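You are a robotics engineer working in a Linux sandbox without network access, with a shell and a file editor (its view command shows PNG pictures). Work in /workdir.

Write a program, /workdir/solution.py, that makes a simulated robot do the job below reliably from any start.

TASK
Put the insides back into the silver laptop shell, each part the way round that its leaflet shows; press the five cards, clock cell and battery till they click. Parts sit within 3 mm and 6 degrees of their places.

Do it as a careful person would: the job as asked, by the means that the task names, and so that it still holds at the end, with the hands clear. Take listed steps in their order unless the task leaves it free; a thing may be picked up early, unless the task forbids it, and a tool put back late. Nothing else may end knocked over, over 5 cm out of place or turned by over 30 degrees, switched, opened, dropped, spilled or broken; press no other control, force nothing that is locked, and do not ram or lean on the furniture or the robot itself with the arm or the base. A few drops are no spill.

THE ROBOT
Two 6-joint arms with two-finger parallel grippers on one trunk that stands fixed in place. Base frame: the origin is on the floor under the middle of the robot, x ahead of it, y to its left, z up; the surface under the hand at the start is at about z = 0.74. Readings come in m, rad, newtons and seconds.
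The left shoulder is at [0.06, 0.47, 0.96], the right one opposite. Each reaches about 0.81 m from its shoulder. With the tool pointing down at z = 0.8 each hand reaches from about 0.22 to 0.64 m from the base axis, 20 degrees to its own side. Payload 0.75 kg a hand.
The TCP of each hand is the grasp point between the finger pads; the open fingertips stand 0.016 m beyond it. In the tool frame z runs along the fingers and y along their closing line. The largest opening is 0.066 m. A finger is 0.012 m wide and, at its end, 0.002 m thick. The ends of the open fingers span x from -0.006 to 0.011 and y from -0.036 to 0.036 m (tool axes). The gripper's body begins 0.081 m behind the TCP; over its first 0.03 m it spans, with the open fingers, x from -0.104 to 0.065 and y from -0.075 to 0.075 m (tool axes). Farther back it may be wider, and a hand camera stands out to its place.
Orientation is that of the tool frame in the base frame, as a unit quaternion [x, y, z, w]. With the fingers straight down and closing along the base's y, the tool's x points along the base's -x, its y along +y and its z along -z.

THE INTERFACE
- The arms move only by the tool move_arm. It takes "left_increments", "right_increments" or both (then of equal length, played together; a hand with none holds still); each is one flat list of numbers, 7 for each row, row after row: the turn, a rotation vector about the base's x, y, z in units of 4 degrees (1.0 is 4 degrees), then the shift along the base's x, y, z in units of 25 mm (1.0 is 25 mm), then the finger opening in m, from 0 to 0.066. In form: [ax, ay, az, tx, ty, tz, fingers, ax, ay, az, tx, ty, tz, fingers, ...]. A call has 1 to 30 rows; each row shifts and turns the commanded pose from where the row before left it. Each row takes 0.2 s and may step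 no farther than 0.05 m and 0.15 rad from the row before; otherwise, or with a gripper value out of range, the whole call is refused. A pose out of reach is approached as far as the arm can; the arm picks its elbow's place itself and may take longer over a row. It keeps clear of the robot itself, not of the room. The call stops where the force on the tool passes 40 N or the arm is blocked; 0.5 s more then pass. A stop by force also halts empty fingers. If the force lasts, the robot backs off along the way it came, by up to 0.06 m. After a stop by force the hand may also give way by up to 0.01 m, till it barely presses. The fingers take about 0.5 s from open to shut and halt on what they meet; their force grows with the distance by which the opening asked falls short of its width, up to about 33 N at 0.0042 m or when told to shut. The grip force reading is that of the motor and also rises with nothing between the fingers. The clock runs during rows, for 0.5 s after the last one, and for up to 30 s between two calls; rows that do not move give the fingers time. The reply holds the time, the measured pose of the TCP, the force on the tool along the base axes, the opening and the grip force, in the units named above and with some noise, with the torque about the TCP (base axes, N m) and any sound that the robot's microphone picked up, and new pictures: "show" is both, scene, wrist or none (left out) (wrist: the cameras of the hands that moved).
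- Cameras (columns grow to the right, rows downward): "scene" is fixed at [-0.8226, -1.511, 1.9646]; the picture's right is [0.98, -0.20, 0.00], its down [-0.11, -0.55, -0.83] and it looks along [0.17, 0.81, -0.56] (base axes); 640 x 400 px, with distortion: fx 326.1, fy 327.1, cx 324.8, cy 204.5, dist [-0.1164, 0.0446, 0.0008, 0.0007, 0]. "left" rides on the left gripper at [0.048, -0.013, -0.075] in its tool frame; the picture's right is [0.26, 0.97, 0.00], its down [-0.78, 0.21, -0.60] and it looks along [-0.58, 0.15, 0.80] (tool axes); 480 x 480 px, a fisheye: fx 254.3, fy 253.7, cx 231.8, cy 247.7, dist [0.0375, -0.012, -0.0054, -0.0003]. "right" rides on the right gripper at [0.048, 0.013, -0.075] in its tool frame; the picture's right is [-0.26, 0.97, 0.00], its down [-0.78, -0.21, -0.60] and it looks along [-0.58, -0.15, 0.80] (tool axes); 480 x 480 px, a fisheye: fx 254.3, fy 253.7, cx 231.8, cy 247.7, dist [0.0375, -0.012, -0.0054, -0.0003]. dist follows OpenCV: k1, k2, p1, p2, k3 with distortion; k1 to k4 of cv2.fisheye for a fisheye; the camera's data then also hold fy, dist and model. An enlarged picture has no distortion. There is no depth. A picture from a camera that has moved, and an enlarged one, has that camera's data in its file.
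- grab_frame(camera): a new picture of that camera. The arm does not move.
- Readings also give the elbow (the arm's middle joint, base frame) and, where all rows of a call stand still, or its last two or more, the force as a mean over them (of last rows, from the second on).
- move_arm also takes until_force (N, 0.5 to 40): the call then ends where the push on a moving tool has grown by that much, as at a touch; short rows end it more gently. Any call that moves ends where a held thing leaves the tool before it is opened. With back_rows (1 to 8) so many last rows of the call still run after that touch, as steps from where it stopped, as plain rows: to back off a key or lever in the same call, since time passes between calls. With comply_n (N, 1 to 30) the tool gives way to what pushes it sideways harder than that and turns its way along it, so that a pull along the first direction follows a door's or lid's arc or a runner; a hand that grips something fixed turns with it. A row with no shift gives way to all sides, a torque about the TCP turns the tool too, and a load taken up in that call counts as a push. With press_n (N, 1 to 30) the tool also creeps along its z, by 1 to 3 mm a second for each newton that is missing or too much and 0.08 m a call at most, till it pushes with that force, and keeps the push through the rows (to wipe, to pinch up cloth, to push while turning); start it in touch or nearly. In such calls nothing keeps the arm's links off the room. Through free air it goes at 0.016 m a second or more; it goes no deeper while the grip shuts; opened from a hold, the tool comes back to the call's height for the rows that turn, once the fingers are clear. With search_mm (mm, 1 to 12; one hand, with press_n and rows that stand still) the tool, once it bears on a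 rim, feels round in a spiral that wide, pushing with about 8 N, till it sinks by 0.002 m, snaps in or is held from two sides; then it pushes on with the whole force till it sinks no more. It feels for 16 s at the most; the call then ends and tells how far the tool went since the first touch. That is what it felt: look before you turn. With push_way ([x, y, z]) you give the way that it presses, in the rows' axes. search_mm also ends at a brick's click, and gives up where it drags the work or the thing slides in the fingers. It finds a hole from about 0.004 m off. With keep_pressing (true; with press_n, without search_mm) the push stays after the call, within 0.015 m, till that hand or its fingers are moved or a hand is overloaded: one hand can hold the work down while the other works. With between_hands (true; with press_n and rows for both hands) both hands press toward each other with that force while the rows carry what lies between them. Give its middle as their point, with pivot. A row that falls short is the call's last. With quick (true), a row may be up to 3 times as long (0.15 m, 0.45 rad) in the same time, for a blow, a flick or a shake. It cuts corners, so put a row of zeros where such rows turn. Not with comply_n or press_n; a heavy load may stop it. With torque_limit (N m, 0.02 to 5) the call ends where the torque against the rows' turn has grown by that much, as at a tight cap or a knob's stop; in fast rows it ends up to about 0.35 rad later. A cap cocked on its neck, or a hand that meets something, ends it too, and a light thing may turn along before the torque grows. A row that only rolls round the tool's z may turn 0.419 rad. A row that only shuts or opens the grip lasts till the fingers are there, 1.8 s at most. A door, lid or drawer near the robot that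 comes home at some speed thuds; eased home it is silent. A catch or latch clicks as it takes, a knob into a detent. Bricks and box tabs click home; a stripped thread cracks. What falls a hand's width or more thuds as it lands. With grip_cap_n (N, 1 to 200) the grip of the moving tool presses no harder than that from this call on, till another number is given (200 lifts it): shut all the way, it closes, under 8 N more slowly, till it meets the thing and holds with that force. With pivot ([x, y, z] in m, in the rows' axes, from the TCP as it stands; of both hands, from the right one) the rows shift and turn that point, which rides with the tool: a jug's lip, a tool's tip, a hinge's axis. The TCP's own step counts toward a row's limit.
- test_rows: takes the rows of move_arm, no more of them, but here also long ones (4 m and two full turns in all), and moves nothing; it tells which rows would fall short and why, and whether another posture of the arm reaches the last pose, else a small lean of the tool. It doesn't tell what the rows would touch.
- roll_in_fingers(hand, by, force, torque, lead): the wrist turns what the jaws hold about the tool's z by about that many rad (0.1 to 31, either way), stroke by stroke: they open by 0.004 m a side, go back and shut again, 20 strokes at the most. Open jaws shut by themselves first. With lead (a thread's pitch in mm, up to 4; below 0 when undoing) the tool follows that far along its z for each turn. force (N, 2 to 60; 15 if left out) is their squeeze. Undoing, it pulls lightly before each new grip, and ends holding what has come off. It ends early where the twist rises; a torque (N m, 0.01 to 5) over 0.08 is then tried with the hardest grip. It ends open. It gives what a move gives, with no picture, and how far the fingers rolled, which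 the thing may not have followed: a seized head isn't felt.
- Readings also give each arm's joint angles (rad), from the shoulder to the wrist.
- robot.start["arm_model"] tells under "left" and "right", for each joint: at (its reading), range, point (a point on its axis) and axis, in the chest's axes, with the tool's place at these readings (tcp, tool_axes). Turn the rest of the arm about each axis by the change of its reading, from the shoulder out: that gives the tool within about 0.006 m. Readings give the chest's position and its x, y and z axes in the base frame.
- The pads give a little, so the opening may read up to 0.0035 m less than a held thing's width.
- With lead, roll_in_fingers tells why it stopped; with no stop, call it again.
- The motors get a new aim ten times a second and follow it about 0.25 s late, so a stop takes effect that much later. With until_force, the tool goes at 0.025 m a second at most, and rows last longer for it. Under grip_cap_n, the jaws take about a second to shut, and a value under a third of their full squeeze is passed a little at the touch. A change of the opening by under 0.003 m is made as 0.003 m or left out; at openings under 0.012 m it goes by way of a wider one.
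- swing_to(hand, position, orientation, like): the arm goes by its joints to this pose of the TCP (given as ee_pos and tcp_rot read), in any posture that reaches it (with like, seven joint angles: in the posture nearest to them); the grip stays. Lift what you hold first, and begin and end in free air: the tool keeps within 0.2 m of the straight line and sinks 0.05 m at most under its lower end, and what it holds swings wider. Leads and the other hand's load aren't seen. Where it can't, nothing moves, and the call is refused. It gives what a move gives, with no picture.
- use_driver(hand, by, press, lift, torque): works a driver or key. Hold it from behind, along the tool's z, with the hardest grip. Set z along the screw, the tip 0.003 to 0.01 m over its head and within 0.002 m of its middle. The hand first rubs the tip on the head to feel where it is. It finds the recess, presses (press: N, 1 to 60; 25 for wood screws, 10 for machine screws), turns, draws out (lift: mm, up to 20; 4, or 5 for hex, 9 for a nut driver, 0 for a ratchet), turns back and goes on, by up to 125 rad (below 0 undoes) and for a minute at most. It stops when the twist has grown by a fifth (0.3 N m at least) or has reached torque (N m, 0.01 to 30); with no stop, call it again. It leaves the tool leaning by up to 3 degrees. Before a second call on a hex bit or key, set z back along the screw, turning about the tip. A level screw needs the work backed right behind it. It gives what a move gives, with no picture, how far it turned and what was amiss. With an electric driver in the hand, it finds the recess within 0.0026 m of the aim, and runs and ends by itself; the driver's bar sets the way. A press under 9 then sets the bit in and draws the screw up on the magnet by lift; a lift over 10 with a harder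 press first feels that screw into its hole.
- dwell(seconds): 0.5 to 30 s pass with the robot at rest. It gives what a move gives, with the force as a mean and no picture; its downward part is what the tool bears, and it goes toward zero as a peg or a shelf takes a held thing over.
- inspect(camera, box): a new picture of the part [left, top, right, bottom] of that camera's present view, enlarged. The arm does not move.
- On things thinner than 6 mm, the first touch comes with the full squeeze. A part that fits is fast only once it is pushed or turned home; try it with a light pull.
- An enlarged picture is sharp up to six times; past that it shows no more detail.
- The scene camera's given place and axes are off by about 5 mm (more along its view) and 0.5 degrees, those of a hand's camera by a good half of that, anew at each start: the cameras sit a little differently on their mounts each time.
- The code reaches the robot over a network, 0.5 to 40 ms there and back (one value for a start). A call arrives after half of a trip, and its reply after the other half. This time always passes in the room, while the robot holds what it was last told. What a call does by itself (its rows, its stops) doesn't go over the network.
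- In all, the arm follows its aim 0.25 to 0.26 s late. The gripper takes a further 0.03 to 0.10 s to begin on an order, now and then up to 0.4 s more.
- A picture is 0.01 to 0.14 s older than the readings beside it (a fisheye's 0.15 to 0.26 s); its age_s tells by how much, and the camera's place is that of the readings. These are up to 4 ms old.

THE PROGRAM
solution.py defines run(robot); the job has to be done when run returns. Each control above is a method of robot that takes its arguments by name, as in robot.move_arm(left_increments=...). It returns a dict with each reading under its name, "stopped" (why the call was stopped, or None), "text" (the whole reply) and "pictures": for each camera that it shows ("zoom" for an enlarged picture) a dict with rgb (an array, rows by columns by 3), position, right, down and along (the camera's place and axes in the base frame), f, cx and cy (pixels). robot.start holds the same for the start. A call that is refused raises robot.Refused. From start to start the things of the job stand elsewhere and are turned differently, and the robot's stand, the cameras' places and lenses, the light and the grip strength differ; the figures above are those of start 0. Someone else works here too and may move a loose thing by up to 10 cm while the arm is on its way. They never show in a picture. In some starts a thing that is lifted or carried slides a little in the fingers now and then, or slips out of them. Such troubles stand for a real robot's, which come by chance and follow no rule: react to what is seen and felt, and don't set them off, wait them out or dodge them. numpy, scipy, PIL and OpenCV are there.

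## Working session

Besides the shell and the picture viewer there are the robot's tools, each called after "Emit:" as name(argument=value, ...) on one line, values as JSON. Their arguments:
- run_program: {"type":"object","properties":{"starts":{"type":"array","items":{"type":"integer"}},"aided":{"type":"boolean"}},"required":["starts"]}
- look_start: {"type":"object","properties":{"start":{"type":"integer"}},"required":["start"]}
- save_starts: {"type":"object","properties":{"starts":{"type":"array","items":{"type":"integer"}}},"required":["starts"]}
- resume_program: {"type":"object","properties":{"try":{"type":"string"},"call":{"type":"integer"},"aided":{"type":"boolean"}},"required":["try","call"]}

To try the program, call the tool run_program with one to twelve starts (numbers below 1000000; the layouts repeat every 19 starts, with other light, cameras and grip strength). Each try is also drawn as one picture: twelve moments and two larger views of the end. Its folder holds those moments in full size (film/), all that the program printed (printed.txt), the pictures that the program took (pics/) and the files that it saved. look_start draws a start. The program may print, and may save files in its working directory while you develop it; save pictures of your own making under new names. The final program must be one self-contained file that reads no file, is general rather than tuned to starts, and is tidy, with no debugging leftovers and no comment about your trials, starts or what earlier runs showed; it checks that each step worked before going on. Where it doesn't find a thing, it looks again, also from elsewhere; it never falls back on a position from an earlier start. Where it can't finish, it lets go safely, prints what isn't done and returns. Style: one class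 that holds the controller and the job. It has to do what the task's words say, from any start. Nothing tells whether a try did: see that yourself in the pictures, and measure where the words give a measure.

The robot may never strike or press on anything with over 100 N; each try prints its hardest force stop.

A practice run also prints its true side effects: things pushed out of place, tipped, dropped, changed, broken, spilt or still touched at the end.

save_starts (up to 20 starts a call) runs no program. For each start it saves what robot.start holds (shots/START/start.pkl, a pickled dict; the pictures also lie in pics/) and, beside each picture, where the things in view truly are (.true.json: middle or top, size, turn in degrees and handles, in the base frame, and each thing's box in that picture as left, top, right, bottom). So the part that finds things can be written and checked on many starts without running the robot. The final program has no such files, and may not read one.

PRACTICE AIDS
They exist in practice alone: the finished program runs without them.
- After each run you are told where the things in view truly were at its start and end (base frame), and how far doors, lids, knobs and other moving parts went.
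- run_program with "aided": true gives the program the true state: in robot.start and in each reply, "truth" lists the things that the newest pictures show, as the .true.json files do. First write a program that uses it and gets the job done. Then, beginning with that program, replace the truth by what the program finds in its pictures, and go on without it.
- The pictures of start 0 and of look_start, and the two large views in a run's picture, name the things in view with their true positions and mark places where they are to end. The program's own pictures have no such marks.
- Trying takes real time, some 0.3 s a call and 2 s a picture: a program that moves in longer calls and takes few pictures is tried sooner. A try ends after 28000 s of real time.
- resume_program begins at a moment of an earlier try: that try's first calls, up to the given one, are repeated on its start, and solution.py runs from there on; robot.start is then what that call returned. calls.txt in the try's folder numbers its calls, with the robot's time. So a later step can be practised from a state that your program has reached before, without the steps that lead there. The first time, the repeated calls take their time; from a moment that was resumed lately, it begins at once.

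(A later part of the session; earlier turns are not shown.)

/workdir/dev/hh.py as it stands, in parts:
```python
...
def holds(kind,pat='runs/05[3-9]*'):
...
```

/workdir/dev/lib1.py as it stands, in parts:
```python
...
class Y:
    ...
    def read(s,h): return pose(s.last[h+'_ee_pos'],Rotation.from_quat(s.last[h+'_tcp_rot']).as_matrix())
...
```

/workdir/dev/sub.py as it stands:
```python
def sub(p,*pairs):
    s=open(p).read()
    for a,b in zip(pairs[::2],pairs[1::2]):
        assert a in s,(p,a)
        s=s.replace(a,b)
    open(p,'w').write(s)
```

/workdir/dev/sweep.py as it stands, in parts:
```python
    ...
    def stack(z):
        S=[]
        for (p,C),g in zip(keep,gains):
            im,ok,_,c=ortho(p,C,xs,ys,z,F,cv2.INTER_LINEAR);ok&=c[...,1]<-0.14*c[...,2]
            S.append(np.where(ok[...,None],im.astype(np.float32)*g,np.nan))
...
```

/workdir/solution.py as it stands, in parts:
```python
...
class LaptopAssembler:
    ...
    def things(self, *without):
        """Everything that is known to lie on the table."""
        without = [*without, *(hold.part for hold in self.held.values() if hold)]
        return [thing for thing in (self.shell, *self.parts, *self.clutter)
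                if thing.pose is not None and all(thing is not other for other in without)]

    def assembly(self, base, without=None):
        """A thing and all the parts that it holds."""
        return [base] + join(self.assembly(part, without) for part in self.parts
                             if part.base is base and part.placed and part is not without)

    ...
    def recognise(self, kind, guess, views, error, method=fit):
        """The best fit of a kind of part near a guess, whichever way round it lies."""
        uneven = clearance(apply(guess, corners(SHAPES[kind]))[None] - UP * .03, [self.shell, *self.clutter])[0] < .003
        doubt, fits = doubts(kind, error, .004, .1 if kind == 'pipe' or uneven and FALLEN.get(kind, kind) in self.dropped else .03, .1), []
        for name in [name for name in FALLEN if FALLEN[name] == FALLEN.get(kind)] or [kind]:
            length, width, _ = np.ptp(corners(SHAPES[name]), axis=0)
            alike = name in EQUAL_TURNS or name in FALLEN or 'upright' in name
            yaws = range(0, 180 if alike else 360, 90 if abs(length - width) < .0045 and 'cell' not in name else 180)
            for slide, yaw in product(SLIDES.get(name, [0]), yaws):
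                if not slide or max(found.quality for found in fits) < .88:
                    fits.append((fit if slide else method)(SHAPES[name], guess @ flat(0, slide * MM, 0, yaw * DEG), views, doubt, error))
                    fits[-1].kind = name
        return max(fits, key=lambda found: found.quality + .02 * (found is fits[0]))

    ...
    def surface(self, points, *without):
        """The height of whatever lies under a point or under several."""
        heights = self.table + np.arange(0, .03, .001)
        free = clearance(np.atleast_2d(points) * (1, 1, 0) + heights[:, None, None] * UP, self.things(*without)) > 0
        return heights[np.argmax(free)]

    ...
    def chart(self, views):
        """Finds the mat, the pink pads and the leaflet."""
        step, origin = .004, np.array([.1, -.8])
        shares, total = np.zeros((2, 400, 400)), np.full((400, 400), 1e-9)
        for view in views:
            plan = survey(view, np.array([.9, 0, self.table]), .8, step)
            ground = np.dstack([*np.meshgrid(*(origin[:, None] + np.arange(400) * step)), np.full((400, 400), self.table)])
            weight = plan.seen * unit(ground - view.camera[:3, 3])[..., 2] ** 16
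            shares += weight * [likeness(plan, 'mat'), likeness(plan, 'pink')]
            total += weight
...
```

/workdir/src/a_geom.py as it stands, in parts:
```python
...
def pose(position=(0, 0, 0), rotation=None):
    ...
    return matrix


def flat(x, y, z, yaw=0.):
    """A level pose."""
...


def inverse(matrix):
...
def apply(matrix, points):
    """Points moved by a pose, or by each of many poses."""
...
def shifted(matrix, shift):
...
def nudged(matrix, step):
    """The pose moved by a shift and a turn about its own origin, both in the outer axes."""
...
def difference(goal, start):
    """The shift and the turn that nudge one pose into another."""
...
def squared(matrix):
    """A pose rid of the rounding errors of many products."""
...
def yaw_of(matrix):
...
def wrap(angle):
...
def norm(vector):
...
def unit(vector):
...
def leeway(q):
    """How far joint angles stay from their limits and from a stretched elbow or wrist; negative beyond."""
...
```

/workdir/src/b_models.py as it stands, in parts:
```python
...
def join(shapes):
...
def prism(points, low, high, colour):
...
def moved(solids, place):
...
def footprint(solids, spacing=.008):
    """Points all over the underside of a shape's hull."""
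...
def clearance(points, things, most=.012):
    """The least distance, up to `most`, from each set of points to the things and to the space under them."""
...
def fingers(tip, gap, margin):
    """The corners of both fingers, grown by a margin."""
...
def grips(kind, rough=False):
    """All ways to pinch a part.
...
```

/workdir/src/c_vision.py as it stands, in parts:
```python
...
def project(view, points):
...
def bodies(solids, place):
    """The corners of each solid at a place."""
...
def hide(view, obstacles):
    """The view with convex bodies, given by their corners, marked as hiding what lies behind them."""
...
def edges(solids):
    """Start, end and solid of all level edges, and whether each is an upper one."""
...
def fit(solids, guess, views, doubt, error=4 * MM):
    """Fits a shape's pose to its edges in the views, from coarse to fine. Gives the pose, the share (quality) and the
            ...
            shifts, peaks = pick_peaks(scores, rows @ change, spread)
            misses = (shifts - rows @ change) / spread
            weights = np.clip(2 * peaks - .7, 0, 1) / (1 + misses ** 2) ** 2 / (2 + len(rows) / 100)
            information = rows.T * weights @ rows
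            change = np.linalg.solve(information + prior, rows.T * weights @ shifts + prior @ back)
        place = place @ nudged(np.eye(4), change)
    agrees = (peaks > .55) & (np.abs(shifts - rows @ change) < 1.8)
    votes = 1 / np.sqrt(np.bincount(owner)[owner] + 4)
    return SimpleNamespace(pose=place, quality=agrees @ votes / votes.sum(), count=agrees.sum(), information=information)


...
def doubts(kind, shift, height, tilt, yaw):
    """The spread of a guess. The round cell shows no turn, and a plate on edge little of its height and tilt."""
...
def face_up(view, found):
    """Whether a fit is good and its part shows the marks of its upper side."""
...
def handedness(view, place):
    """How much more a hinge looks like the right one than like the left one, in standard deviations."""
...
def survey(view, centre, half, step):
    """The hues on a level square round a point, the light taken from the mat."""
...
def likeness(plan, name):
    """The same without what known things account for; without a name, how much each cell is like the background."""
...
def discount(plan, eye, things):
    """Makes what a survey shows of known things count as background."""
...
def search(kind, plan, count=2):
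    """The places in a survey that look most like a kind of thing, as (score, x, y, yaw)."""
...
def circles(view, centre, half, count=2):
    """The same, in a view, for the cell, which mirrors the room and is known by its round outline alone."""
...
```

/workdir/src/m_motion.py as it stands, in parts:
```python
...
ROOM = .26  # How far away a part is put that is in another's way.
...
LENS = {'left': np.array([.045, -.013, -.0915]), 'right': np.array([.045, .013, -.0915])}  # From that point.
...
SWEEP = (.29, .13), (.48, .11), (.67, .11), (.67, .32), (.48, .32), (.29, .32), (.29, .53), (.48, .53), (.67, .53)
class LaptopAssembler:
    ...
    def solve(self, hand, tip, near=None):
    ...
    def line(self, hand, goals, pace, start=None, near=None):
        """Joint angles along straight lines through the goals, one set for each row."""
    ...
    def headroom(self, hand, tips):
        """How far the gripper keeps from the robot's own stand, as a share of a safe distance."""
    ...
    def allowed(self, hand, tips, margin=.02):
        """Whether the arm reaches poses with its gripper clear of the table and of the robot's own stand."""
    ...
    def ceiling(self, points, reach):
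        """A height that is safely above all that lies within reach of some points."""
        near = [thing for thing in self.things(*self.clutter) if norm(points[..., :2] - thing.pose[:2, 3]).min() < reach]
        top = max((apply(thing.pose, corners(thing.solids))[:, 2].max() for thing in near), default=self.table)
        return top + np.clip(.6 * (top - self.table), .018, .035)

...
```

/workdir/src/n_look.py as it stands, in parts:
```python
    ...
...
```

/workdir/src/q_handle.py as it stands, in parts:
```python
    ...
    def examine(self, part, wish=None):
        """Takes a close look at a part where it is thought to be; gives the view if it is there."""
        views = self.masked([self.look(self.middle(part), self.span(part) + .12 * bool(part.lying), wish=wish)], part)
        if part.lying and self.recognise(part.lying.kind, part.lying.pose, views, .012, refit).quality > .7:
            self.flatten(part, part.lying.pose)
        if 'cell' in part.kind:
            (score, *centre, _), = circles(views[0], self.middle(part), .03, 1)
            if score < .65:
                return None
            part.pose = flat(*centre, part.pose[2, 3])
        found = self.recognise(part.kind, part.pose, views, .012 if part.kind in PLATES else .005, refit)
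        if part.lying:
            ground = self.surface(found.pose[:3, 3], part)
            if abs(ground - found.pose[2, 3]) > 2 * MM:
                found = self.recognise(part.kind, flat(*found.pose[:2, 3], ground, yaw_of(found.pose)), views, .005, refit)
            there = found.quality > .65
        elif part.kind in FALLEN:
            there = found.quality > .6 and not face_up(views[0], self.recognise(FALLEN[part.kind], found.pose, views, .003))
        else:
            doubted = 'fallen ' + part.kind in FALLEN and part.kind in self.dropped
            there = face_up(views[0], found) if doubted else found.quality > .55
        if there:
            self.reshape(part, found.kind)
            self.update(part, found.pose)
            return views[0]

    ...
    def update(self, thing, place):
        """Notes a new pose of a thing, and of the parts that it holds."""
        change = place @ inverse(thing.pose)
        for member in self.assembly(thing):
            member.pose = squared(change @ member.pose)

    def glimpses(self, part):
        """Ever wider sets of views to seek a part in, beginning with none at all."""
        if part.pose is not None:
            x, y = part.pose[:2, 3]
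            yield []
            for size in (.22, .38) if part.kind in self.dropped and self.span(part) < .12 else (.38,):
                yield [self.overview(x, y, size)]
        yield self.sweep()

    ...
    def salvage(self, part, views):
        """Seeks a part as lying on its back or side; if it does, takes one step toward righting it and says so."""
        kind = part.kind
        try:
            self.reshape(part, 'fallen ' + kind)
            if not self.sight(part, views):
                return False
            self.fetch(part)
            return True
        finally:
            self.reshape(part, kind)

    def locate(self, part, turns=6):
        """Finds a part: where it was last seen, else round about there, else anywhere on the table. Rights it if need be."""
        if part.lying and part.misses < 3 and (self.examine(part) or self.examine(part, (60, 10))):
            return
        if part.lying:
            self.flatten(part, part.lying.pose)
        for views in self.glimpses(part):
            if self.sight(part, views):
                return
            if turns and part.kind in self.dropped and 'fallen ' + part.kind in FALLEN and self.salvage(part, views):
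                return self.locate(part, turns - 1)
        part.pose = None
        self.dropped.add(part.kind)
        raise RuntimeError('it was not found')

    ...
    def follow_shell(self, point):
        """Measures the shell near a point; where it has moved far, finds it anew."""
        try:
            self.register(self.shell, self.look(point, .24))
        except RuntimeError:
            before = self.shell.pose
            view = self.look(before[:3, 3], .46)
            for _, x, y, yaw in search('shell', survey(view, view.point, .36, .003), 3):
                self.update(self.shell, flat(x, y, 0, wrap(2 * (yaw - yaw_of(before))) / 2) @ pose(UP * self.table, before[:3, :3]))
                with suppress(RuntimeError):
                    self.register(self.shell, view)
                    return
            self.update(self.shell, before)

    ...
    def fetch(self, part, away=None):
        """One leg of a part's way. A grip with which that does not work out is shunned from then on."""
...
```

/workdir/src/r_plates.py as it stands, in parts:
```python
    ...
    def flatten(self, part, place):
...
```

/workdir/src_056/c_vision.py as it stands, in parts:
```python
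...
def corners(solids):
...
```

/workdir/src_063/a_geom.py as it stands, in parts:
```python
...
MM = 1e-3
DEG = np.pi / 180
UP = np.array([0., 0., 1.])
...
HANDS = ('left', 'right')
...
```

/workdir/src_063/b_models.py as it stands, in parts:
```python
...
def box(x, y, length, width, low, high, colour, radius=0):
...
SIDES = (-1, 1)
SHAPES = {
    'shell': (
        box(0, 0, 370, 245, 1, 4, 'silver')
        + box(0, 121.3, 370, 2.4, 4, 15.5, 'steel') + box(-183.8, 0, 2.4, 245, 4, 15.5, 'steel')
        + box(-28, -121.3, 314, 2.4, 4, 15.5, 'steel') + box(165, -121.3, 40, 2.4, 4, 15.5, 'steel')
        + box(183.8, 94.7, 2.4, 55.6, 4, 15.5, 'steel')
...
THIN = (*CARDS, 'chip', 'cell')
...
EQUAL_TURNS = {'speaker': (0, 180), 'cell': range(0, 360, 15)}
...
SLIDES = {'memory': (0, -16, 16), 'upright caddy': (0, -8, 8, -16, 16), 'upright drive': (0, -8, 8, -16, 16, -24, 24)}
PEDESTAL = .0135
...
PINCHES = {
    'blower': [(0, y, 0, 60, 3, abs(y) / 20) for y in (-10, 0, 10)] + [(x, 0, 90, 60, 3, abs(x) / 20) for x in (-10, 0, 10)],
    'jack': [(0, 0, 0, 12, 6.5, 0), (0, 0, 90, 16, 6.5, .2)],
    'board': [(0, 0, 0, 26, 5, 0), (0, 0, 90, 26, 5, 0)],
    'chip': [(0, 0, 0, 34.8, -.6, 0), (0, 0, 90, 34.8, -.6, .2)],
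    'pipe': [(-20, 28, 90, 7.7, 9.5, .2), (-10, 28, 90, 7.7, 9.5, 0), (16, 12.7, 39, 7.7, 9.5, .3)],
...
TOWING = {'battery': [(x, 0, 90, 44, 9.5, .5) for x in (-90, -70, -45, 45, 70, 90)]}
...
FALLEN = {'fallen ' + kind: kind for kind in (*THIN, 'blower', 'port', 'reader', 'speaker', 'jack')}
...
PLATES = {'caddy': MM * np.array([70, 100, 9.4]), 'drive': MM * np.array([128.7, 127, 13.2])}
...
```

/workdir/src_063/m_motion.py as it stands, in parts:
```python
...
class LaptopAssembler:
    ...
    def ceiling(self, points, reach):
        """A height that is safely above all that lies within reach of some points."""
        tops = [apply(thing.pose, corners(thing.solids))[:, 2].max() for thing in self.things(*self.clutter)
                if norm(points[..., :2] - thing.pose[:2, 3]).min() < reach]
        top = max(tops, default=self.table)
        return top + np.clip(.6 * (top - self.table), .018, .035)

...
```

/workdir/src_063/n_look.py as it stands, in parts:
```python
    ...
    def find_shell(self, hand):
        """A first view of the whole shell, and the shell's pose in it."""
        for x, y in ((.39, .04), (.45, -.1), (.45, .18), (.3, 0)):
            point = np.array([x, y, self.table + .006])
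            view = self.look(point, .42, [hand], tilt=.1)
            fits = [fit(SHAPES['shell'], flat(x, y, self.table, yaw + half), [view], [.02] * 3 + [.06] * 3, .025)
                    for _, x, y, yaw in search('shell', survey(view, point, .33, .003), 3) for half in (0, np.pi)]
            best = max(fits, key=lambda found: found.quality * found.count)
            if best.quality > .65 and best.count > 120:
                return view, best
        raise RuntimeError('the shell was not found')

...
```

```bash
        """An arc or, where the leaflet stands in its way, three of them by way of poses with the arm drawn in."""
        path = self.arc(hand, start, goal, first, height)
        if self.brushes(hand, [self.tip(hand, q) for q in path]):
            tucked = [forward(hand, np.r_[q[0], TUCKED, q[5]])[0] @ TIP for q in (first, path[-1])]
            path = [first]
            for before, after in pairwise([start, *(self.raised(hand, tip, height) for tip in tucked), goal]):
                path += self.arc(hand, before, after, path[-1], height)
        return path

    def travel(self, hand, goal, **options):
        """Takes a hand to a pose, above everything on the table and with the other hand out of the way."""
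        other = HANDS[hand == 'left']
        if norm((self.tip(other) - goal)[:2, 3]) < .36 and norm((self.tip(other) - PARKED[other])[:3, 3]) > .05:
            self.travel(other, PARKED[other])
        start, hold = self.tip(hand), self.held[hand]
        step = difference(goal, start)
        if norm(step[:2]) < .012 and norm(step[3:]) < .15:
            self.move(hand, goal, **options)
            return
        reach = .12 + (norm(corners(hold.part.solids)).max() if hold else .08)
        height = self.ceiling(np.linspace(start[:2, 3], goal[:2, 3], 20), reach)
        height = max(height, self.table + (.042 if hold else .075))
        first, last = (self.raised(hand, tip, height) for tip in (start, goal))
        path = self.line(hand, [first, first], .015) if first[2, 3] > start[2, 3] else []
        path += self.crossing(hand, first, last, path[-1] if path else self.joints(hand), height)
        path += self.line(hand, [last, goal], .015, last, path[-1]) if last[2, 3] > goal[2, 3] else []
        if self.play(hand, path, **options):
            raise RuntimeError(f'the {hand} arm was stopped on its way')
E
cat > src/n_look.py <<'E'

    # Looking and calibrating.

    def lens(self, hand, picture):
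        """The pose of a picture's camera relative to the fingertips, before calibration."""
        axes = np.transpose([picture['right'], picture['down'], picture['along']])
        return pose(LENS[hand], forward(hand, self.joints(hand))[0][:3, :3].T @ axes)

    def snapshot(self, hand, point, size):
        """An enlarged view round a point from where the hand is now."""
        (focal, centre, lens), tip = self.optics[hand], self.tip(hand)
        ray = apply(inverse(tip @ self.mount[hand] @ lens), point)
        half = np.clip(focal * np.arctan(size / 2 / norm(ray)), 45, 200)
        middle = np.clip(centre + unit(ray[:2]) * focal * np.arctan2(norm(ray[:2]), ray[2]), half, 480 - half)
        frame = [int(edge) for edge in (*(middle - half), *(middle + half))]
        picture = self.robot.inspect(camera=hand, box=frame)['pictures']['zoom']
        given = self.lens(hand, picture)
        view = make_view(picture, tip @ self.mount[hand] @ given, self.light[hand],
                         hand=hand, joints=self.joints(hand), given=given, point=point, size=size)
        self.light[hand] = view.light
        return hide(view, fingers(tip, self.reading[hand + '_finger_gap'], self.blur[hand]))

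    def look(self, point, size, hands=HANDS, wish=None, tilt=.15):
        """Moves a hand's camera over a point and takes a view, as steeply as it can or else nearest to `wish`:
        a heading, from straight out, and a lean in degrees. The line of sight lies at `tilt` to the fingers."""
        options, floor = [], max(self.table + .058, self.ceiling(point, .16) - .015)
        headings, leans = np.radians([0, 35, -35, 70, -70, 105, -105, 140, -140]), np.radians([-20, -8, 5, 18, 30, 42])
        for hand, heading, lean in product(hands, headings, leans):
            outward = np.arctan2(*(point - SHOULDER[hand])[1::-1])
            axes = tool_axes(outward + heading, lean)
            ray = axes @ (-np.sin(tilt), 0, np.cos(tilt))
            position = point - axes @ LENS[hand] - ray * max(.12, size * .9)
            tip = pose(position + ray / ray[2] * max(0, floor - position[2]), axes)
            if not self.allowed(hand, tip, .05) or self.brushes(hand, [tip]):
                continue
            if wish:
                cost = norm(turn_vector(axes @ tool_axes(outward + wish[0] * DEG, wish[1] * DEG).T))
            else:
                cost = np.arccos(-ray[2]) + .1 * norm(self.solve(hand, tip) - self.joints(hand))
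            options.append((cost, hand, tip))
        if not options:
            raise RuntimeError('no place to look from')
        _, hand, tip = min(options, key=lambda option: option[0])
        self.travel(hand, tip, wait=3, opening=WIDEST)
        return self.snapshot(hand, point, size)

    def find_shell(self, hand):
        """A first view of the whole shell, sought from one place after another, and the shell's fit in it."""
        for spot in ((.39, .04), (.45, -.1), (.45, .18), (.3, 0)):
            view = self.look(np.array([*spot, self.table + .006]), .42, [hand], tilt=.1)
            guesses = [flat(x, y, self.table, yaw + half) for _, x, y, yaw
                       in search('shell', survey(view, view.point, .33, .003), 3) for half in (0, np.pi)]
            best = max((fit(SHAPES['shell'], guess, [view], [.02] * 3 + [.06] * 3, .025) for guess in guesses), key=merit)
            if best.quality > .65 and best.count > 120:
                return view, best
        raise RuntimeError('the shell was not found')

    def calibrate(self):
        """Finds the shell, the joints' offsets and the cameras' mounts from views of the shell in many postures."""
        sightings, errors = [], np.zeros(len(ERROR_SPREAD))
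        for hand in HANDS:
            view, found = self.find_shell(hand)
            origin = self.shell.pose if sightings else flat(*found.pose[:2, 3], TABLE, yaw_of(found.pose))
            sightings.append((view, found))
            errors = self.adjust(sightings, np.r_[errors[:-6], np.zeros(6)], origin)
            marks = apply(self.shell.pose, LANDMARKS)
            nearest = marks[np.argsort(norm(marks - SHOULDER[hand]))]
            for mark, wish in zip(nearest[[1, 0, 2, 3, 0, 1, 0, 4, 2]], POSTURES):
                view = self.look(mark, .16, [hand], wish)
                error = 3 * MM + 2.5 * self.blur[hand]
                found = fit(SHAPES['shell'], self.shell.pose, [view], [.005] * 3 + [.02] * 3, error)
                if found.quality > .65 and found.count > 80:
                    sightings.append((view, found))
                    errors = self.adjust(sightings, errors, origin)
                    self.blur[hand] = max(.5 * MM, .65 * self.blur[hand])
            if self.blur[hand] > .6 * MM:
                raise RuntimeError(f'the {hand} arm could not be calibrated')

    def adjust(self, sightings, errors, origin):
        """Solves for both arms' joint offsets and camera mounts and for the shell's shift from `origin`.
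        Each sighting is weighed at its focus, where the camera's axis meets the shell."""
        floor = np.diag([.3 * MM] * 3 + [.0015] * 3) ** 2
        measured = []
        for view, found in sightings:
            camera = inverse(found.pose) @ view.camera
            focus = pose(camera[:3, 3] - camera[:3, 2] * camera[2, 3] / camera[2, 2])
            lever = np.eye(6)
            lever[:3, 3:] = np.cross(focus[:3, 3], np.eye(3))
            spread = lever @ np.linalg.inv(found.information + np.eye(6)) @ lever.T + floor
            measured.append((view, inverse(camera) @ focus, inverse(focus), np.linalg.inv(np.linalg.cholesky(spread))))

        def unpack(values, hand):
            first, place = 12 * HANDS.index(hand), pose(LENS[hand])
            return values[first:first + 6], nudged(place, values[first + 6:first + 12]) @ inverse(place)

        def misses(values):
            arms, shell = {hand: unpack(values, hand) for hand in HANDS}, inverse(nudged(origin, values[-6:]))
            rows = [values / ERROR_SPREAD]
            for view, focus, back, weight in measured:
                offsets, mount = arms[view.hand]
                tool = forward(view.hand, view.joints + offsets)[0]
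                rows.append(weight @ difference(back @ shell @ tool @ TIP @ mount @ view.given @ focus, np.eye(4)))
            return np.concatenate(rows)

        errors = least_squares(misses, errors, loss='soft_l1', f_scale=2, x_scale=.001, ftol=1e-4).x
        for hand in HANDS:
            self.offsets[hand], self.mount[hand] = unpack(errors, hand)
        self.shell.pose = nudged(origin, errors[-6:])
        self.table = self.shell.pose[2, 3]
        return errors
E
awk 'length>120{print FILENAME": "FNR": "length}' src/[acmn]_*.py
```

```text
src/c_vision.py: 233: 121
src/m_motion.py: 213: 121
src/n_look.py: 53: 122
```

```bash
cd /workdir; cat > /tmp/e.py <<'E'
exec(open('dev/sub.py').read())
sub('src/c_vision.py',"""    return SimpleNamespace(pose=place, quality=agrees @ votes / votes.sum(), count=agrees.sum(), information=information)
""","""    quality = agrees @ votes / votes.sum()
    return SimpleNamespace(pose=place, quality=quality, count=agrees.sum(), information=information)
""")
sub('src/m_motion.py',"""        near = [thing for thing in self.things(*self.clutter) if norm(points[..., :2] - thing.pose[:2, 3]).min() < reach]
        top = max((apply(thing.pose, corners(thing.solids))[:, 2].max() for thing in near), default=self.table)
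""","""        tops = [apply(thing.pose, corners(thing.solids))[:, 2].max() for thing in self.things(*self.clutter)
                if norm(points[..., :2] - thing.pose[:2, 3]).min() < reach]
        top = max(tops, default=self.table)
""")
sub('src/n_look.py',"""            guesses = [flat(x, y, self.table, yaw + half) for _, x, y, yaw
                       in search('shell', survey(view, view.point, .33, .003), 3) for half in (0, np.pi)]
            best = max((fit(SHAPES['shell'], guess, [view], [.02] * 3 + [.06] * 3, .025) for guess in guesses), key=merit)
""","""            fits = [fit(SHAPES['shell'], flat(x, y, self.table, yaw + half), [view], [.02] * 3 + [.06] * 3, .025)
                    for _, x, y, yaw in search('shell', survey(view, view.point, .33, .003), 3) for half in (0, np.pi)]
            best = max(fits, key=merit)
""")
E
python3 /tmp/e.py
cat > src/o_find.py <<'E'

    # Keeping track of the things on the table.

    def things(self, *without):
        """Everything that is known to lie on the table."""
        without = [*without, *(hold.part for hold in self.held.values() if hold)]
        return [thing for thing in (self.shell, *self.parts, *self.clutter)
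                if thing.pose is not None and all(thing is not other for other in without)]

    def loose(self, without):
        return [part for part in self.parts if part is not without and not part.placed and part.pose is not None]

    def assembly(self, base, without=None):
        """A thing and all the parts that it holds."""
        return [base] + join(self.assembly(part, without) for part in self.parts
                             if part.base is base and part.placed and part is not without)

    def update(self, thing, place):
        """Notes a new pose of a thing, and of the parts that it holds."""
        change = place @ inverse(thing.pose)
        for member in self.assembly(thing):
            member.pose = squared(change @ member.pose)

    def reshape(self, part, kind):
        part.kind, part.solids = kind, SHAPES[kind]

    def middle(self, part, place=None):
        """The point of a part to look at."""
        return apply(part.pose if place is None else place, UP * part.solids[0].high)

    def span(self, part):
        """The size of a view that shows a part and what is round it."""
        return .03 + 2 * norm(corners(part.solids)[:, :2]).max()

    def surface(self, points, *without):
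        """The height of whatever lies under a point or under several."""
        heights = self.table + np.arange(0, .03, .001)
        free = clearance(np.atleast_2d(points) * (1, 1, 0) + heights[:, None, None] * UP, self.things(*without)) > 0
        return heights[np.argmax(free)]

    def masked(self, views, part, *others):
        """The views without what stands higher than a part, and without brackets that could pass for its edges."""
        top, obstacles = self.middle(part)[2] + MM, []
        for thing in self.things(part, *others, *self.clutter):
            solids = thing.solids[1:] if thing.kind in ('shell', 'board') else thing.solids
            alike = part.solids[0].colour if thing is self.shell else None
            solids = [solid for solid in solids if thing.pose[2, 3] + solid.high > top or solid.colour == alike]
            obstacles += bodies(solids, thing.pose)
        return [hide(view, obstacles) for view in views]

    def register(self, base, view, without=None):
        """Measures the shell or the board, with all that it holds, afresh in a view.
        Gives its pose as it appears there."""
        members, before = self.assembly(base, without), base.pose
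        focus = before @ pose(apply(inverse(before), view.point) * (1, 1, 0))
        solids = [solid for member in members for solid in moved(member.solids, inverse(focus) @ member.pose)
                  if solid.outline.min(0).max() < view.size and solid.outline.max(0).min() > -view.size]
        for error in (2 * MM, 8 * MM):
            doubt = [error, error, .0015, .006, .006, 6 * error]
            found = fit(solids, focus, self.masked([view], *members), doubt, 2 * error)
            if found.count > 25 and found.quality > (.4 if found.count > 150 and error < 3 * MM else .5):
                break
        else:
            raise RuntimeError(f'the {base.kind} is not where it was')
        change = inverse(focus) @ found.pose
        self.update(self.shell, focus @ flat(*change[:2, 3], 0, yaw_of(change)) @ inverse(focus) @ self.shell.pose)
        return found.pose @ inverse(focus) @ before

    def follow_shell(self, point):
        """Measures the shell near a point; where it has moved far, finds it anew."""
        try:
            self.register(self.shell, self.look(point, .24))
        except RuntimeError:
            before = self.shell.pose
            view = self.look(before[:3, 3], .46)
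            for _, x, y, yaw in search('shell', survey(view, view.point, .36, .003), 3):
                turned = wrap(2 * (yaw - yaw_of(before))) / 2
                self.update(self.shell, flat(x, y, 0, turned) @ pose(UP * self.table, before[:3, :3]))
                with suppress(RuntimeError):
                    self.register(self.shell, view)
                    return
            self.update(self.shell, before)

    # Finding the parts.

    def overview(self, x, y, size=.38):
        view = self.look(np.array([x, y, self.table + .008]), size, [HANDS[int(y < 0)]], tilt=0)
        view.plan = survey(view, view.point, size / 2, .001)
        discount(view.plan, view.camera[:3, 3], self.assembly(self.shell) + self.bare)
        return view

    def sweep(self):
        """Looks over the whole table and finds the parts that are not in their places, the large ones first."""
        views = [self.overview(x, y * side) for side in SIDES for x, y in SWEEP]
        self.chart(views)
        loose = [(part, part.pose) for part in self.parts if not part.placed and not part.lying]
        for part, _ in loose:
            part.pose = None
        for part, before in sorted(loose, key=lambda pair: -self.span(pair[0])):
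            if not self.spot(part, views):
                part.pose = before
        return views

    def chart(self, views):
        """Finds the mat, the pink pads and the leaflet."""
        step, cells, origin = .004, 400, np.array([.1, -.8])
        xs, ys = np.meshgrid(*(origin[:, None] + np.arange(cells) * step))
        ground = np.dstack([xs, ys, np.full_like(xs, self.table)])
        shares, total = np.zeros((2, cells, cells)), np.full((cells, cells), 1e-9)
        for view in views:
            plan = survey(view, np.array([.9, 0, self.table]), .8, step)
            weight = plan.seen * unit(ground - view.camera[:3, 3])[..., 2] ** 16
            shares += weight * [likeness(plan, 'mat'), likeness(plan, 'pink')]
            total += weight
        mat, pink = shares / total > .35

        def patches(mask, size):
            mask = cv2.morphologyEx(np.uint8(mask), cv2.MORPH_OPEN, np.ones((size, size)))
            outlines = cv2.findContours(mask, cv2.RETR_EXTERNAL, cv2.CHAIN_APPROX_SIMPLE)[0]
            return [np.float32(origin + line[:, 0] * step) for line in outlines if cv2.contourArea(line) > 200]

        def obstacle(kind, outline, slabs):
            outline = cv2.convexHull(outline)[:, 0] / MM
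            solids = join(prism(outline + (back, 0), 0, high, 'white') for back, high in slabs)
            return SimpleNamespace(kind=kind, solids=solids, pose=flat(0, 0, self.table))

        self.mat = cv2.convexHull(np.vstack(patches(mat, 7)))
        self.bare = [
            SimpleNamespace(solids=box(500, side * 200, 800, 400, 0, 0, 'slate'), pose=flat(0, edge, self.table))
            for side, edge in zip(SIDES, (self.mat[..., 1].min(), self.mat[..., 1].max()))]
        inside = cv2.fillConvexPoly(np.zeros((cells, cells), np.uint8), np.int32((self.mat - origin) / step), 1) > 0
        pink = cv2.morphologyEx(np.uint8(pink & inside), cv2.MORPH_CLOSE, np.ones((5, 5))) > 0
        emptied = all(part.placed for part in self.parts if part.kind in THIN)
        slab = [(0, (PEDESTAL if emptied else PAD) / MM)]
        self.clutter = [obstacle('pad', cv2.boxPoints(cv2.minAreaRect(outline)), slab) for outline in patches(pink, 3)]
        leaning = [(.3 * high - 12, high) for high in range(40, 360, 40)]
        self.clutter += [obstacle('leaflet', outline, leaning)
                         for outline in patches(inside & ~mat & ~pink & (total > 1e-6), 17) if outline[:, 0].min() > .6]

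    def recognise(self, kind, guess, views, error, method=fit):
        """The best fit of a kind of part near a guess, whichever way round it lies."""
        uneven = clearance(apply(guess, corners(SHAPES[kind])) - UP * .03, [self.shell, *self.clutter]) < .003
        tilted = kind == 'pipe' or uneven and FALLEN.get(kind, kind) in self.dropped
        doubt, fits = doubts(kind, error, .004, .1 if tilted else .03, .1), []
        for name in [name for name in FALLEN if FALLEN[name] == FALLEN.get(kind)] or [kind]:
            length, width, _ = np.ptp(corners(SHAPES[name]), axis=0)
            square = abs(length - width) < .0045 and 'cell' not in name
            symmetric = name in EQUAL_TURNS or name in FALLEN or 'upright' in name
            yaws = range(0, 180 if symmetric else 360, 90 if square else 180)
            for slide, yaw in product(SLIDES.get(name, [0]), yaws):
                if not slide or max(found.quality for found in fits) < .88:
                    start = guess @ flat(0, slide * MM, 0, yaw * DEG)
                    fits.append((fit if slide else method)(SHAPES[name], start, views, doubt, error))
                    fits[-1].kind = name
        return max(fits, key=lambda found: found.quality + .02 * (found is fits[0]))

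    def candidates(self, part, views):
        """The likeliest places of a part in wide views, the best first, each with its score and its view.
        Places where a like part is known to be, and those far off the mat, are passed over."""
        if 'cell' in part.kind:
            places = [(place, view) for view in views for place in circles(view, view.point, view.size / 2)]
            alike = ['blower']
        else:
            places = [(place, view) for view in views for place in search(part.kind, view.plan)]
            alike = PINCHES if part.kind in FALLEN else THIN if part.kind in THIN else [part.kind]
        taken = [(other.pose[:2, 3], .006 if other.placed and other.kind in THIN else .02)
                 for other in self.things(part) if other.kind in alike]
        beyond, chosen = .06 if part.pose is None else .14, []
        for (score, x, y, yaw), view in sorted(places, key=lambda pair: -pair[0][0]):
            known = any(norm(spot - (x, y)) < radius for spot, radius in taken)
            if score >= .27 and not known and cv2.pointPolygonTest(self.mat, (x, y), True) >= -beyond:
                taken.append((np.array([x, y]), .02))
                chosen.append((score, flat(x, y, view.point[2], yaw), view))
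        return chosen[:6]

    def resting_heights(self, part, place):
        """The heights at which a part may lie at a place: on a pedestal, on what is under it, or across things."""
        point = place[:3, 3]
        under, top = self.surface(point, part), self.surface(apply(place, .7 * footprint(part.solids)), part)
        padded = part.kind in THIN and under > self.surface(point, part, *self.clutter)
        across = part.kind in self.dropped and top > under + .003
        return [z for z, possible in ((self.table + PEDESTAL, padded), (under, True), (top, across)) if possible]

    def spot(self, part, views):
        """Seeks a part in wide views; tells whether it is found. The cell is too small there for a fit."""
        tiny, error, best = 'cell' in part.kind, .003 if part.kind in FALLEN else .005, None
        for score, place, view in self.candidates(part, views):
            if best and score < best.score:
                break
            point, eye = place[:3, 3], view.camera[:3, 3]
            showing = [other for other in views if np.abs(project(other, point) - 240).max() < 220]
            steepest = sorted(showing, key=lambda other: unit(point - other.camera[:3, 3])[2])[:3]
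            for z in self.resting_heights(part, place):
                x, y, _ = eye + (point - eye) * (eye[2] - z - part.solids[0].high) / (eye[2] - point[2])
                found = SimpleNamespace(pose=pose((x, y, z), place[:3, :3]), quality=1)
                if not tiny:
                    found = self.recognise(part.kind, found.pose, steepest, error)
                found.score = score * min(1, found.quality / .75)
                if found.quality > .45 and (not best or (found.score, found.quality) > (best.score, best.quality)):
                    best = found
        if best and best.score > (.75 if tiny else .27 if best.quality > .8 else .36):
            part.pose = best.pose
            return True
        return False

    def examine(self, part, wish=None):
        """Takes a close look at a part where it is thought to be; gives the view if it is there."""
        size = self.span(part) + (.12 if part.lying else 0)
        views = self.masked([self.look(self.middle(part), size, wish=wish)], part)
        if part.lying and self.recognise(part.lying.kind, part.lying.pose, views, .012, refit).quality > .7:
            self.flatten(part, part.lying.pose)
        if 'cell' in part.kind:
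            (score, x, y, _), = circles(views[0], self.middle(part), .03, 1)
            if score < .65:
                return None
            part.pose = flat(x, y, part.pose[2, 3])
        found = self.recognise(part.kind, part.pose, views, .012 if part.kind in PLATES else .005, refit)
        if part.lying:
            standing = flat(*found.pose[:2, 3], self.surface(found.pose[:3, 3], part), yaw_of(found.pose))
            if abs(standing[2, 3] - found.pose[2, 3]) > 2 * MM:
                found = self.recognise(part.kind, standing, views, .005, refit)
            there = found.quality > .65
        elif part.kind in FALLEN:
            proper = FALLEN[part.kind]
            there = found.quality > .6 and not face_up(views[0], self.recognise(proper, found.pose, views, .003))
        else:
            there = face_up(views[0], found) if self.may_have_fallen(part) else found.quality > .55
        if not there:
            return None
        self.reshape(part, found.kind)
        self.update(part, found.pose)
        return views[0]

    def may_have_fallen(self, part):
        return part.kind in self.dropped and part.kind in FALLEN.values()

    def glimpses(self, part):
        """Ever wider sets of views to seek a part in, beginning with none at all."""
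        if part.pose is not None:
            x, y = part.pose[:2, 3]
            yield []
            for size in (.22, .38) if part.kind in self.dropped and self.span(part) < .12 else (.38,):
                yield [self.overview(x, y, size)]
        yield self.sweep()

    def sight(self, part, views):
        return (not views or self.spot(part, views)) and self.examine(part)

    def salvage(self, part, views):
        """Seeks a part as lying on its back or side; if it does, takes one step toward righting it and says so."""
        kind = part.kind
        try:
            self.reshape(part, 'fallen ' + kind)
            if not self.sight(part, views):
                return False
            self.fetch(part)
            return True
        finally:
            self.reshape(part, kind)

    def locate(self, part, turns=6):
        """Finds a part: where it was last seen, else round about there, else anywhere on the table.
        Rights it if it has fallen over."""
        if part.lying:
            if part.misses < 3 and (self.examine(part) or self.examine(part, (60, 10))):
                return
            if part.lying:
                self.flatten(part, part.lying.pose)
        for views in self.glimpses(part):
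            if self.sight(part, views):
                return
            if turns and self.may_have_fallen(part) and self.salvage(part, views):
                self.locate(part, turns - 1)
                return
        part.pose = None
        self.dropped.add(part.kind)
        raise RuntimeError('it was not found')

    def hinges_swapped(self, left, right):
        """Looks at both hinges, from more sides while in doubt; tells whether each has been taken for the other."""
        evidence = 0
        for wish in (0, 5), (70, 15), (-70, 15):
            for hinge, sign in (left, 1), (right, -1):
                view = self.examine(hinge, wish)
                if view:
                    evidence += sign * handedness(view, hinge.pose)
                else:
                    self.locate(hinge)
            if abs(evidence) > 4:
                break
        return evidence > 0

    def pair_off(self, part):
        """Of two loose hinges, gives each the place that is its own; of two loose speakers, the nearer place."""
        twins = [other for other in self.loose(None) if other.kind == part.kind]
        if len(twins) < 2 or part.kind not in ('hinge', 'speaker'):
            return
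        one, other = twins
        if part.kind == 'hinge':
            swapped = self.hinges_swapped(one, other)
        else:
            swapped = (one.pose - other.pose)[:2, 3] @ (self.shell.pose @ (one.home - other.home))[:2, 3] < 0
        if swapped:
            one.pose, other.pose = other.pose, one.pose
E
cat > src/p_plan.py <<'E'

    # Planning which hand takes a part, how, and by way of which places.

    def strain(self, hand, tips, blind=False):
        """How awkward poses are for an arm and, unless it goes blind, its camera; infinite where they are too much."""
        above = flat(0, 0, .03) @ tips
        spare = np.minimum(leeway(self.solve(hand, tips)), leeway(self.solve(hand, above)) + .05)
        slant = np.arccos(tips[..., 2, :3] @ unit(LENS[hand]))
        cost = (.08 / np.maximum(spare, .01) + np.square(np.maximum(0, slant / DEG - 40) / 15)
                + 5 * np.square(1 - self.headroom(hand, tips)))
        return np.where((spare > .05) & (blind | (slant < 63 * DEG)) & self.allowed(hand, tips), cost, np.inf)

    def strains(self, places, options):
        """The strain by place, hand and grip."""
        tips = places[..., None, :, :] @ options.tips
        return np.stack([self.strain(hand, tips, options.rough) for hand in HANDS], -2)

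    def efforts(self, part, place, options):
        """The cost by hand and grip of holding a part at a place: the strain, and the want of room for the fingers."""
        room = clearance(apply(place, options.points), self.things(part))
        crowding = np.where(room > .1 * MM, .8 * MM / (np.maximum(room, 0) + .5 * MM), np.inf)
        return self.strains(place, options) + crowding

    def giving(self, part, home, options):
        """The cost by hand and grip of putting a part in its place. A fallen one is to be tipped over instead. That
        takes a grip that leans far back, best at the end that goes up; the jack always goes over toward its own x."""
        if part.kind not in FALLEN:
            return self.efforts(part, part.base.pose @ home, options)
        back = options.tips[:, :3, 0]
        able = (back[:, 2] > .38) & ((back[:, 0] < -.5) | (FALLEN[part.kind] != 'jack'))
        costs = 7 - 12 * back[:, 2] + 40 * (back * options.tips[:, :3, 3]).sum(1)
        return np.tile(np.where(able, costs, np.inf), (len(HANDS), 1))

    def free_places(self, part):
        """Poses where a part could be put down for a while, on the mat or on the shell's floor."""
        outside = product(np.arange(-.45, .46, .03), np.arange(-.33, .34, .03))
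        spots = [(x, y, 0) for x, y in outside if abs(x) > .2 or abs(y) > .14]
        spots += product(np.arange(-.16, .17, .02), np.arange(-.093, .1, .0155), [.004])
        spots = [spot for spot, (x, y, _) in zip(spots, apply(self.shell.pose, spots))
                 if .245 < x < .68 and cv2.pointPolygonTest(self.mat, (x, y), True) > .045]
        local = np.array([flat(*spot, yaw * DEG) for spot in spots for yaw in range(0, 360, 30)])
        places, spacing = self.shell.pose @ local, max(.008, norm(corners(part.solids)).max() / 5)
        points = apply(places, footprint(part.solids, spacing)) - UP * .02
        fittings = SimpleNamespace(solids=self.shell.solids[1:], pose=self.shell.pose)
        free = clearance(points, [fittings, *self.things(part, self.shell)]) > .007
        return places[free & ((local[:, 2, 3] > 0) | (clearance(points, [self.shell]) > .007))]

    def tow_path(self, part, place):
        return np.array([nudged(part.pose, difference(place, part.pose) * share) for share in np.linspace(.1, 1, 7)])

    def tow_places(self, part):
        """Poses that a part can be dragged to in a straight line, keeping well away from the hinges, which topple."""
        moves = product(np.arange(-.14, .03, .02), np.arange(-.24, .25, .03), range(-60, 61, 15))
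        paths = np.array([self.tow_path(part, nudged(part.pose, (x, y, 0, 0, 0, yaw * DEG))) for x, y, yaw in moves])
        points = apply(paths, footprint(part.solids, .02)) - UP * .02
        wide = clearance(points, [other for other in self.loose(part) if other.kind == 'hinge'], .025)
        return paths[(clearance(points, self.things(part)).min(1) > .006) & (wide.min(1) >= wide[:, 0]), -1]

    def route(self, part, options, taking, away=None):
        """The cheapest next leg of a part's way: a hand, a grip, and the relay to put it down at (None for its place).
        `taking` is the cost so far by hand and grip. With `away` it is only to be put aside, far from that point."""
        rough = options.rough[0]
        aside, towed = rough or away is not None, rough and part.kind in TOWING
        thin = FALLEN.get(part.kind, part.kind) in THIN
        detour, hovering = (6, UP * 1.5 * MM) if thin else (3, 0)
        homes = [part.home @ flat(0, 0, 0, yaw * DEG) for yaw in EQUAL_TURNS.get(part.kind, [0])]
        costs = taking + np.array([self.giving(part, home, options) for home in homes]) + (np.inf if aside else 0)
        turned, hand, grip = np.unravel_index(costs.argmin(), costs.shape)
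        best = SimpleNamespace(cost=costs.min(), hand=HANDS[hand], grip=grip, relay=None, home=homes[turned])

        places = [] if best.cost < detour + 2 else self.tow_places(part) if towed else self.free_places(part)
        if away is not None:
            far = norm(places[:, :3, 3] - away) > max(ROOM, norm(part.pose[:3, 3] - away) + .1)
            places = places[far & (places[:, 2, 3] < self.table + .002)]
        if len(places):
            later = grips(part.kind)
            giving = np.min([self.giving(part, home, later) for home in homes], 0)
            giving = np.minimum(giving, 8 if aside and np.isfinite(giving).any() else np.inf) + later.costs
            hopes = np.concatenate([
                (self.strains(some, options) + taking).min((1, 2)) + (self.strains(some, later) + giving).min((1, 2))
                for some in np.array_split(places, len(places) // 40 + 1)])
            for count, index in enumerate(np.argsort(hopes)[:300]):
                if hopes[index] + detour >= best.cost or count > 20 and best.relay is not None:
                    break
                place = places[index]
                costs = taking + self.efforts(part, shifted(place, hovering), options)
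                for midway in self.tow_path(part, place) if towed else ():
                    costs = costs + self.efforts(part, midway, options) / 100
                cost = costs.min() + (self.efforts(part, place, later) + giving).min() + detour
                if cost < best.cost:
                    hand, grip = np.unravel_index(costs.argmin(), costs.shape)
                    best = SimpleNamespace(cost=cost, hand=HANDS[hand], grip=grip, relay=place)
        best.tip, best.width, best.rough, best.towed = options.tips[best.grip], options.widths[best.grip], rough, towed
        return best

    def plan(self, part, away=None):
        """How to take a part and where to, if at all. One that cannot be pinched well is first brought nearer."""
        for rough in (False, True):
            options = grips(part.kind, rough)
            taking = self.efforts(part, part.pose, options) + options.costs
            taking += sum(2.5 * np.exp(-np.square(options.tips - tip).sum((1, 2)) / .2) for tip in part.shunned)
            keep = np.flatnonzero(np.isfinite(taking).any(0))
            if len(keep):
                options = SimpleNamespace(**{key: values[keep] for key, values in vars(options).items()})
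                leg = self.route(part, options, taking[:, keep], away)
                if np.isfinite(leg.cost):
                    return leg
        return None
E
awk 'length>120{print FILENAME": "FNR": "length}' src/[acmnop]_*.py
```

```text
(no output)
```

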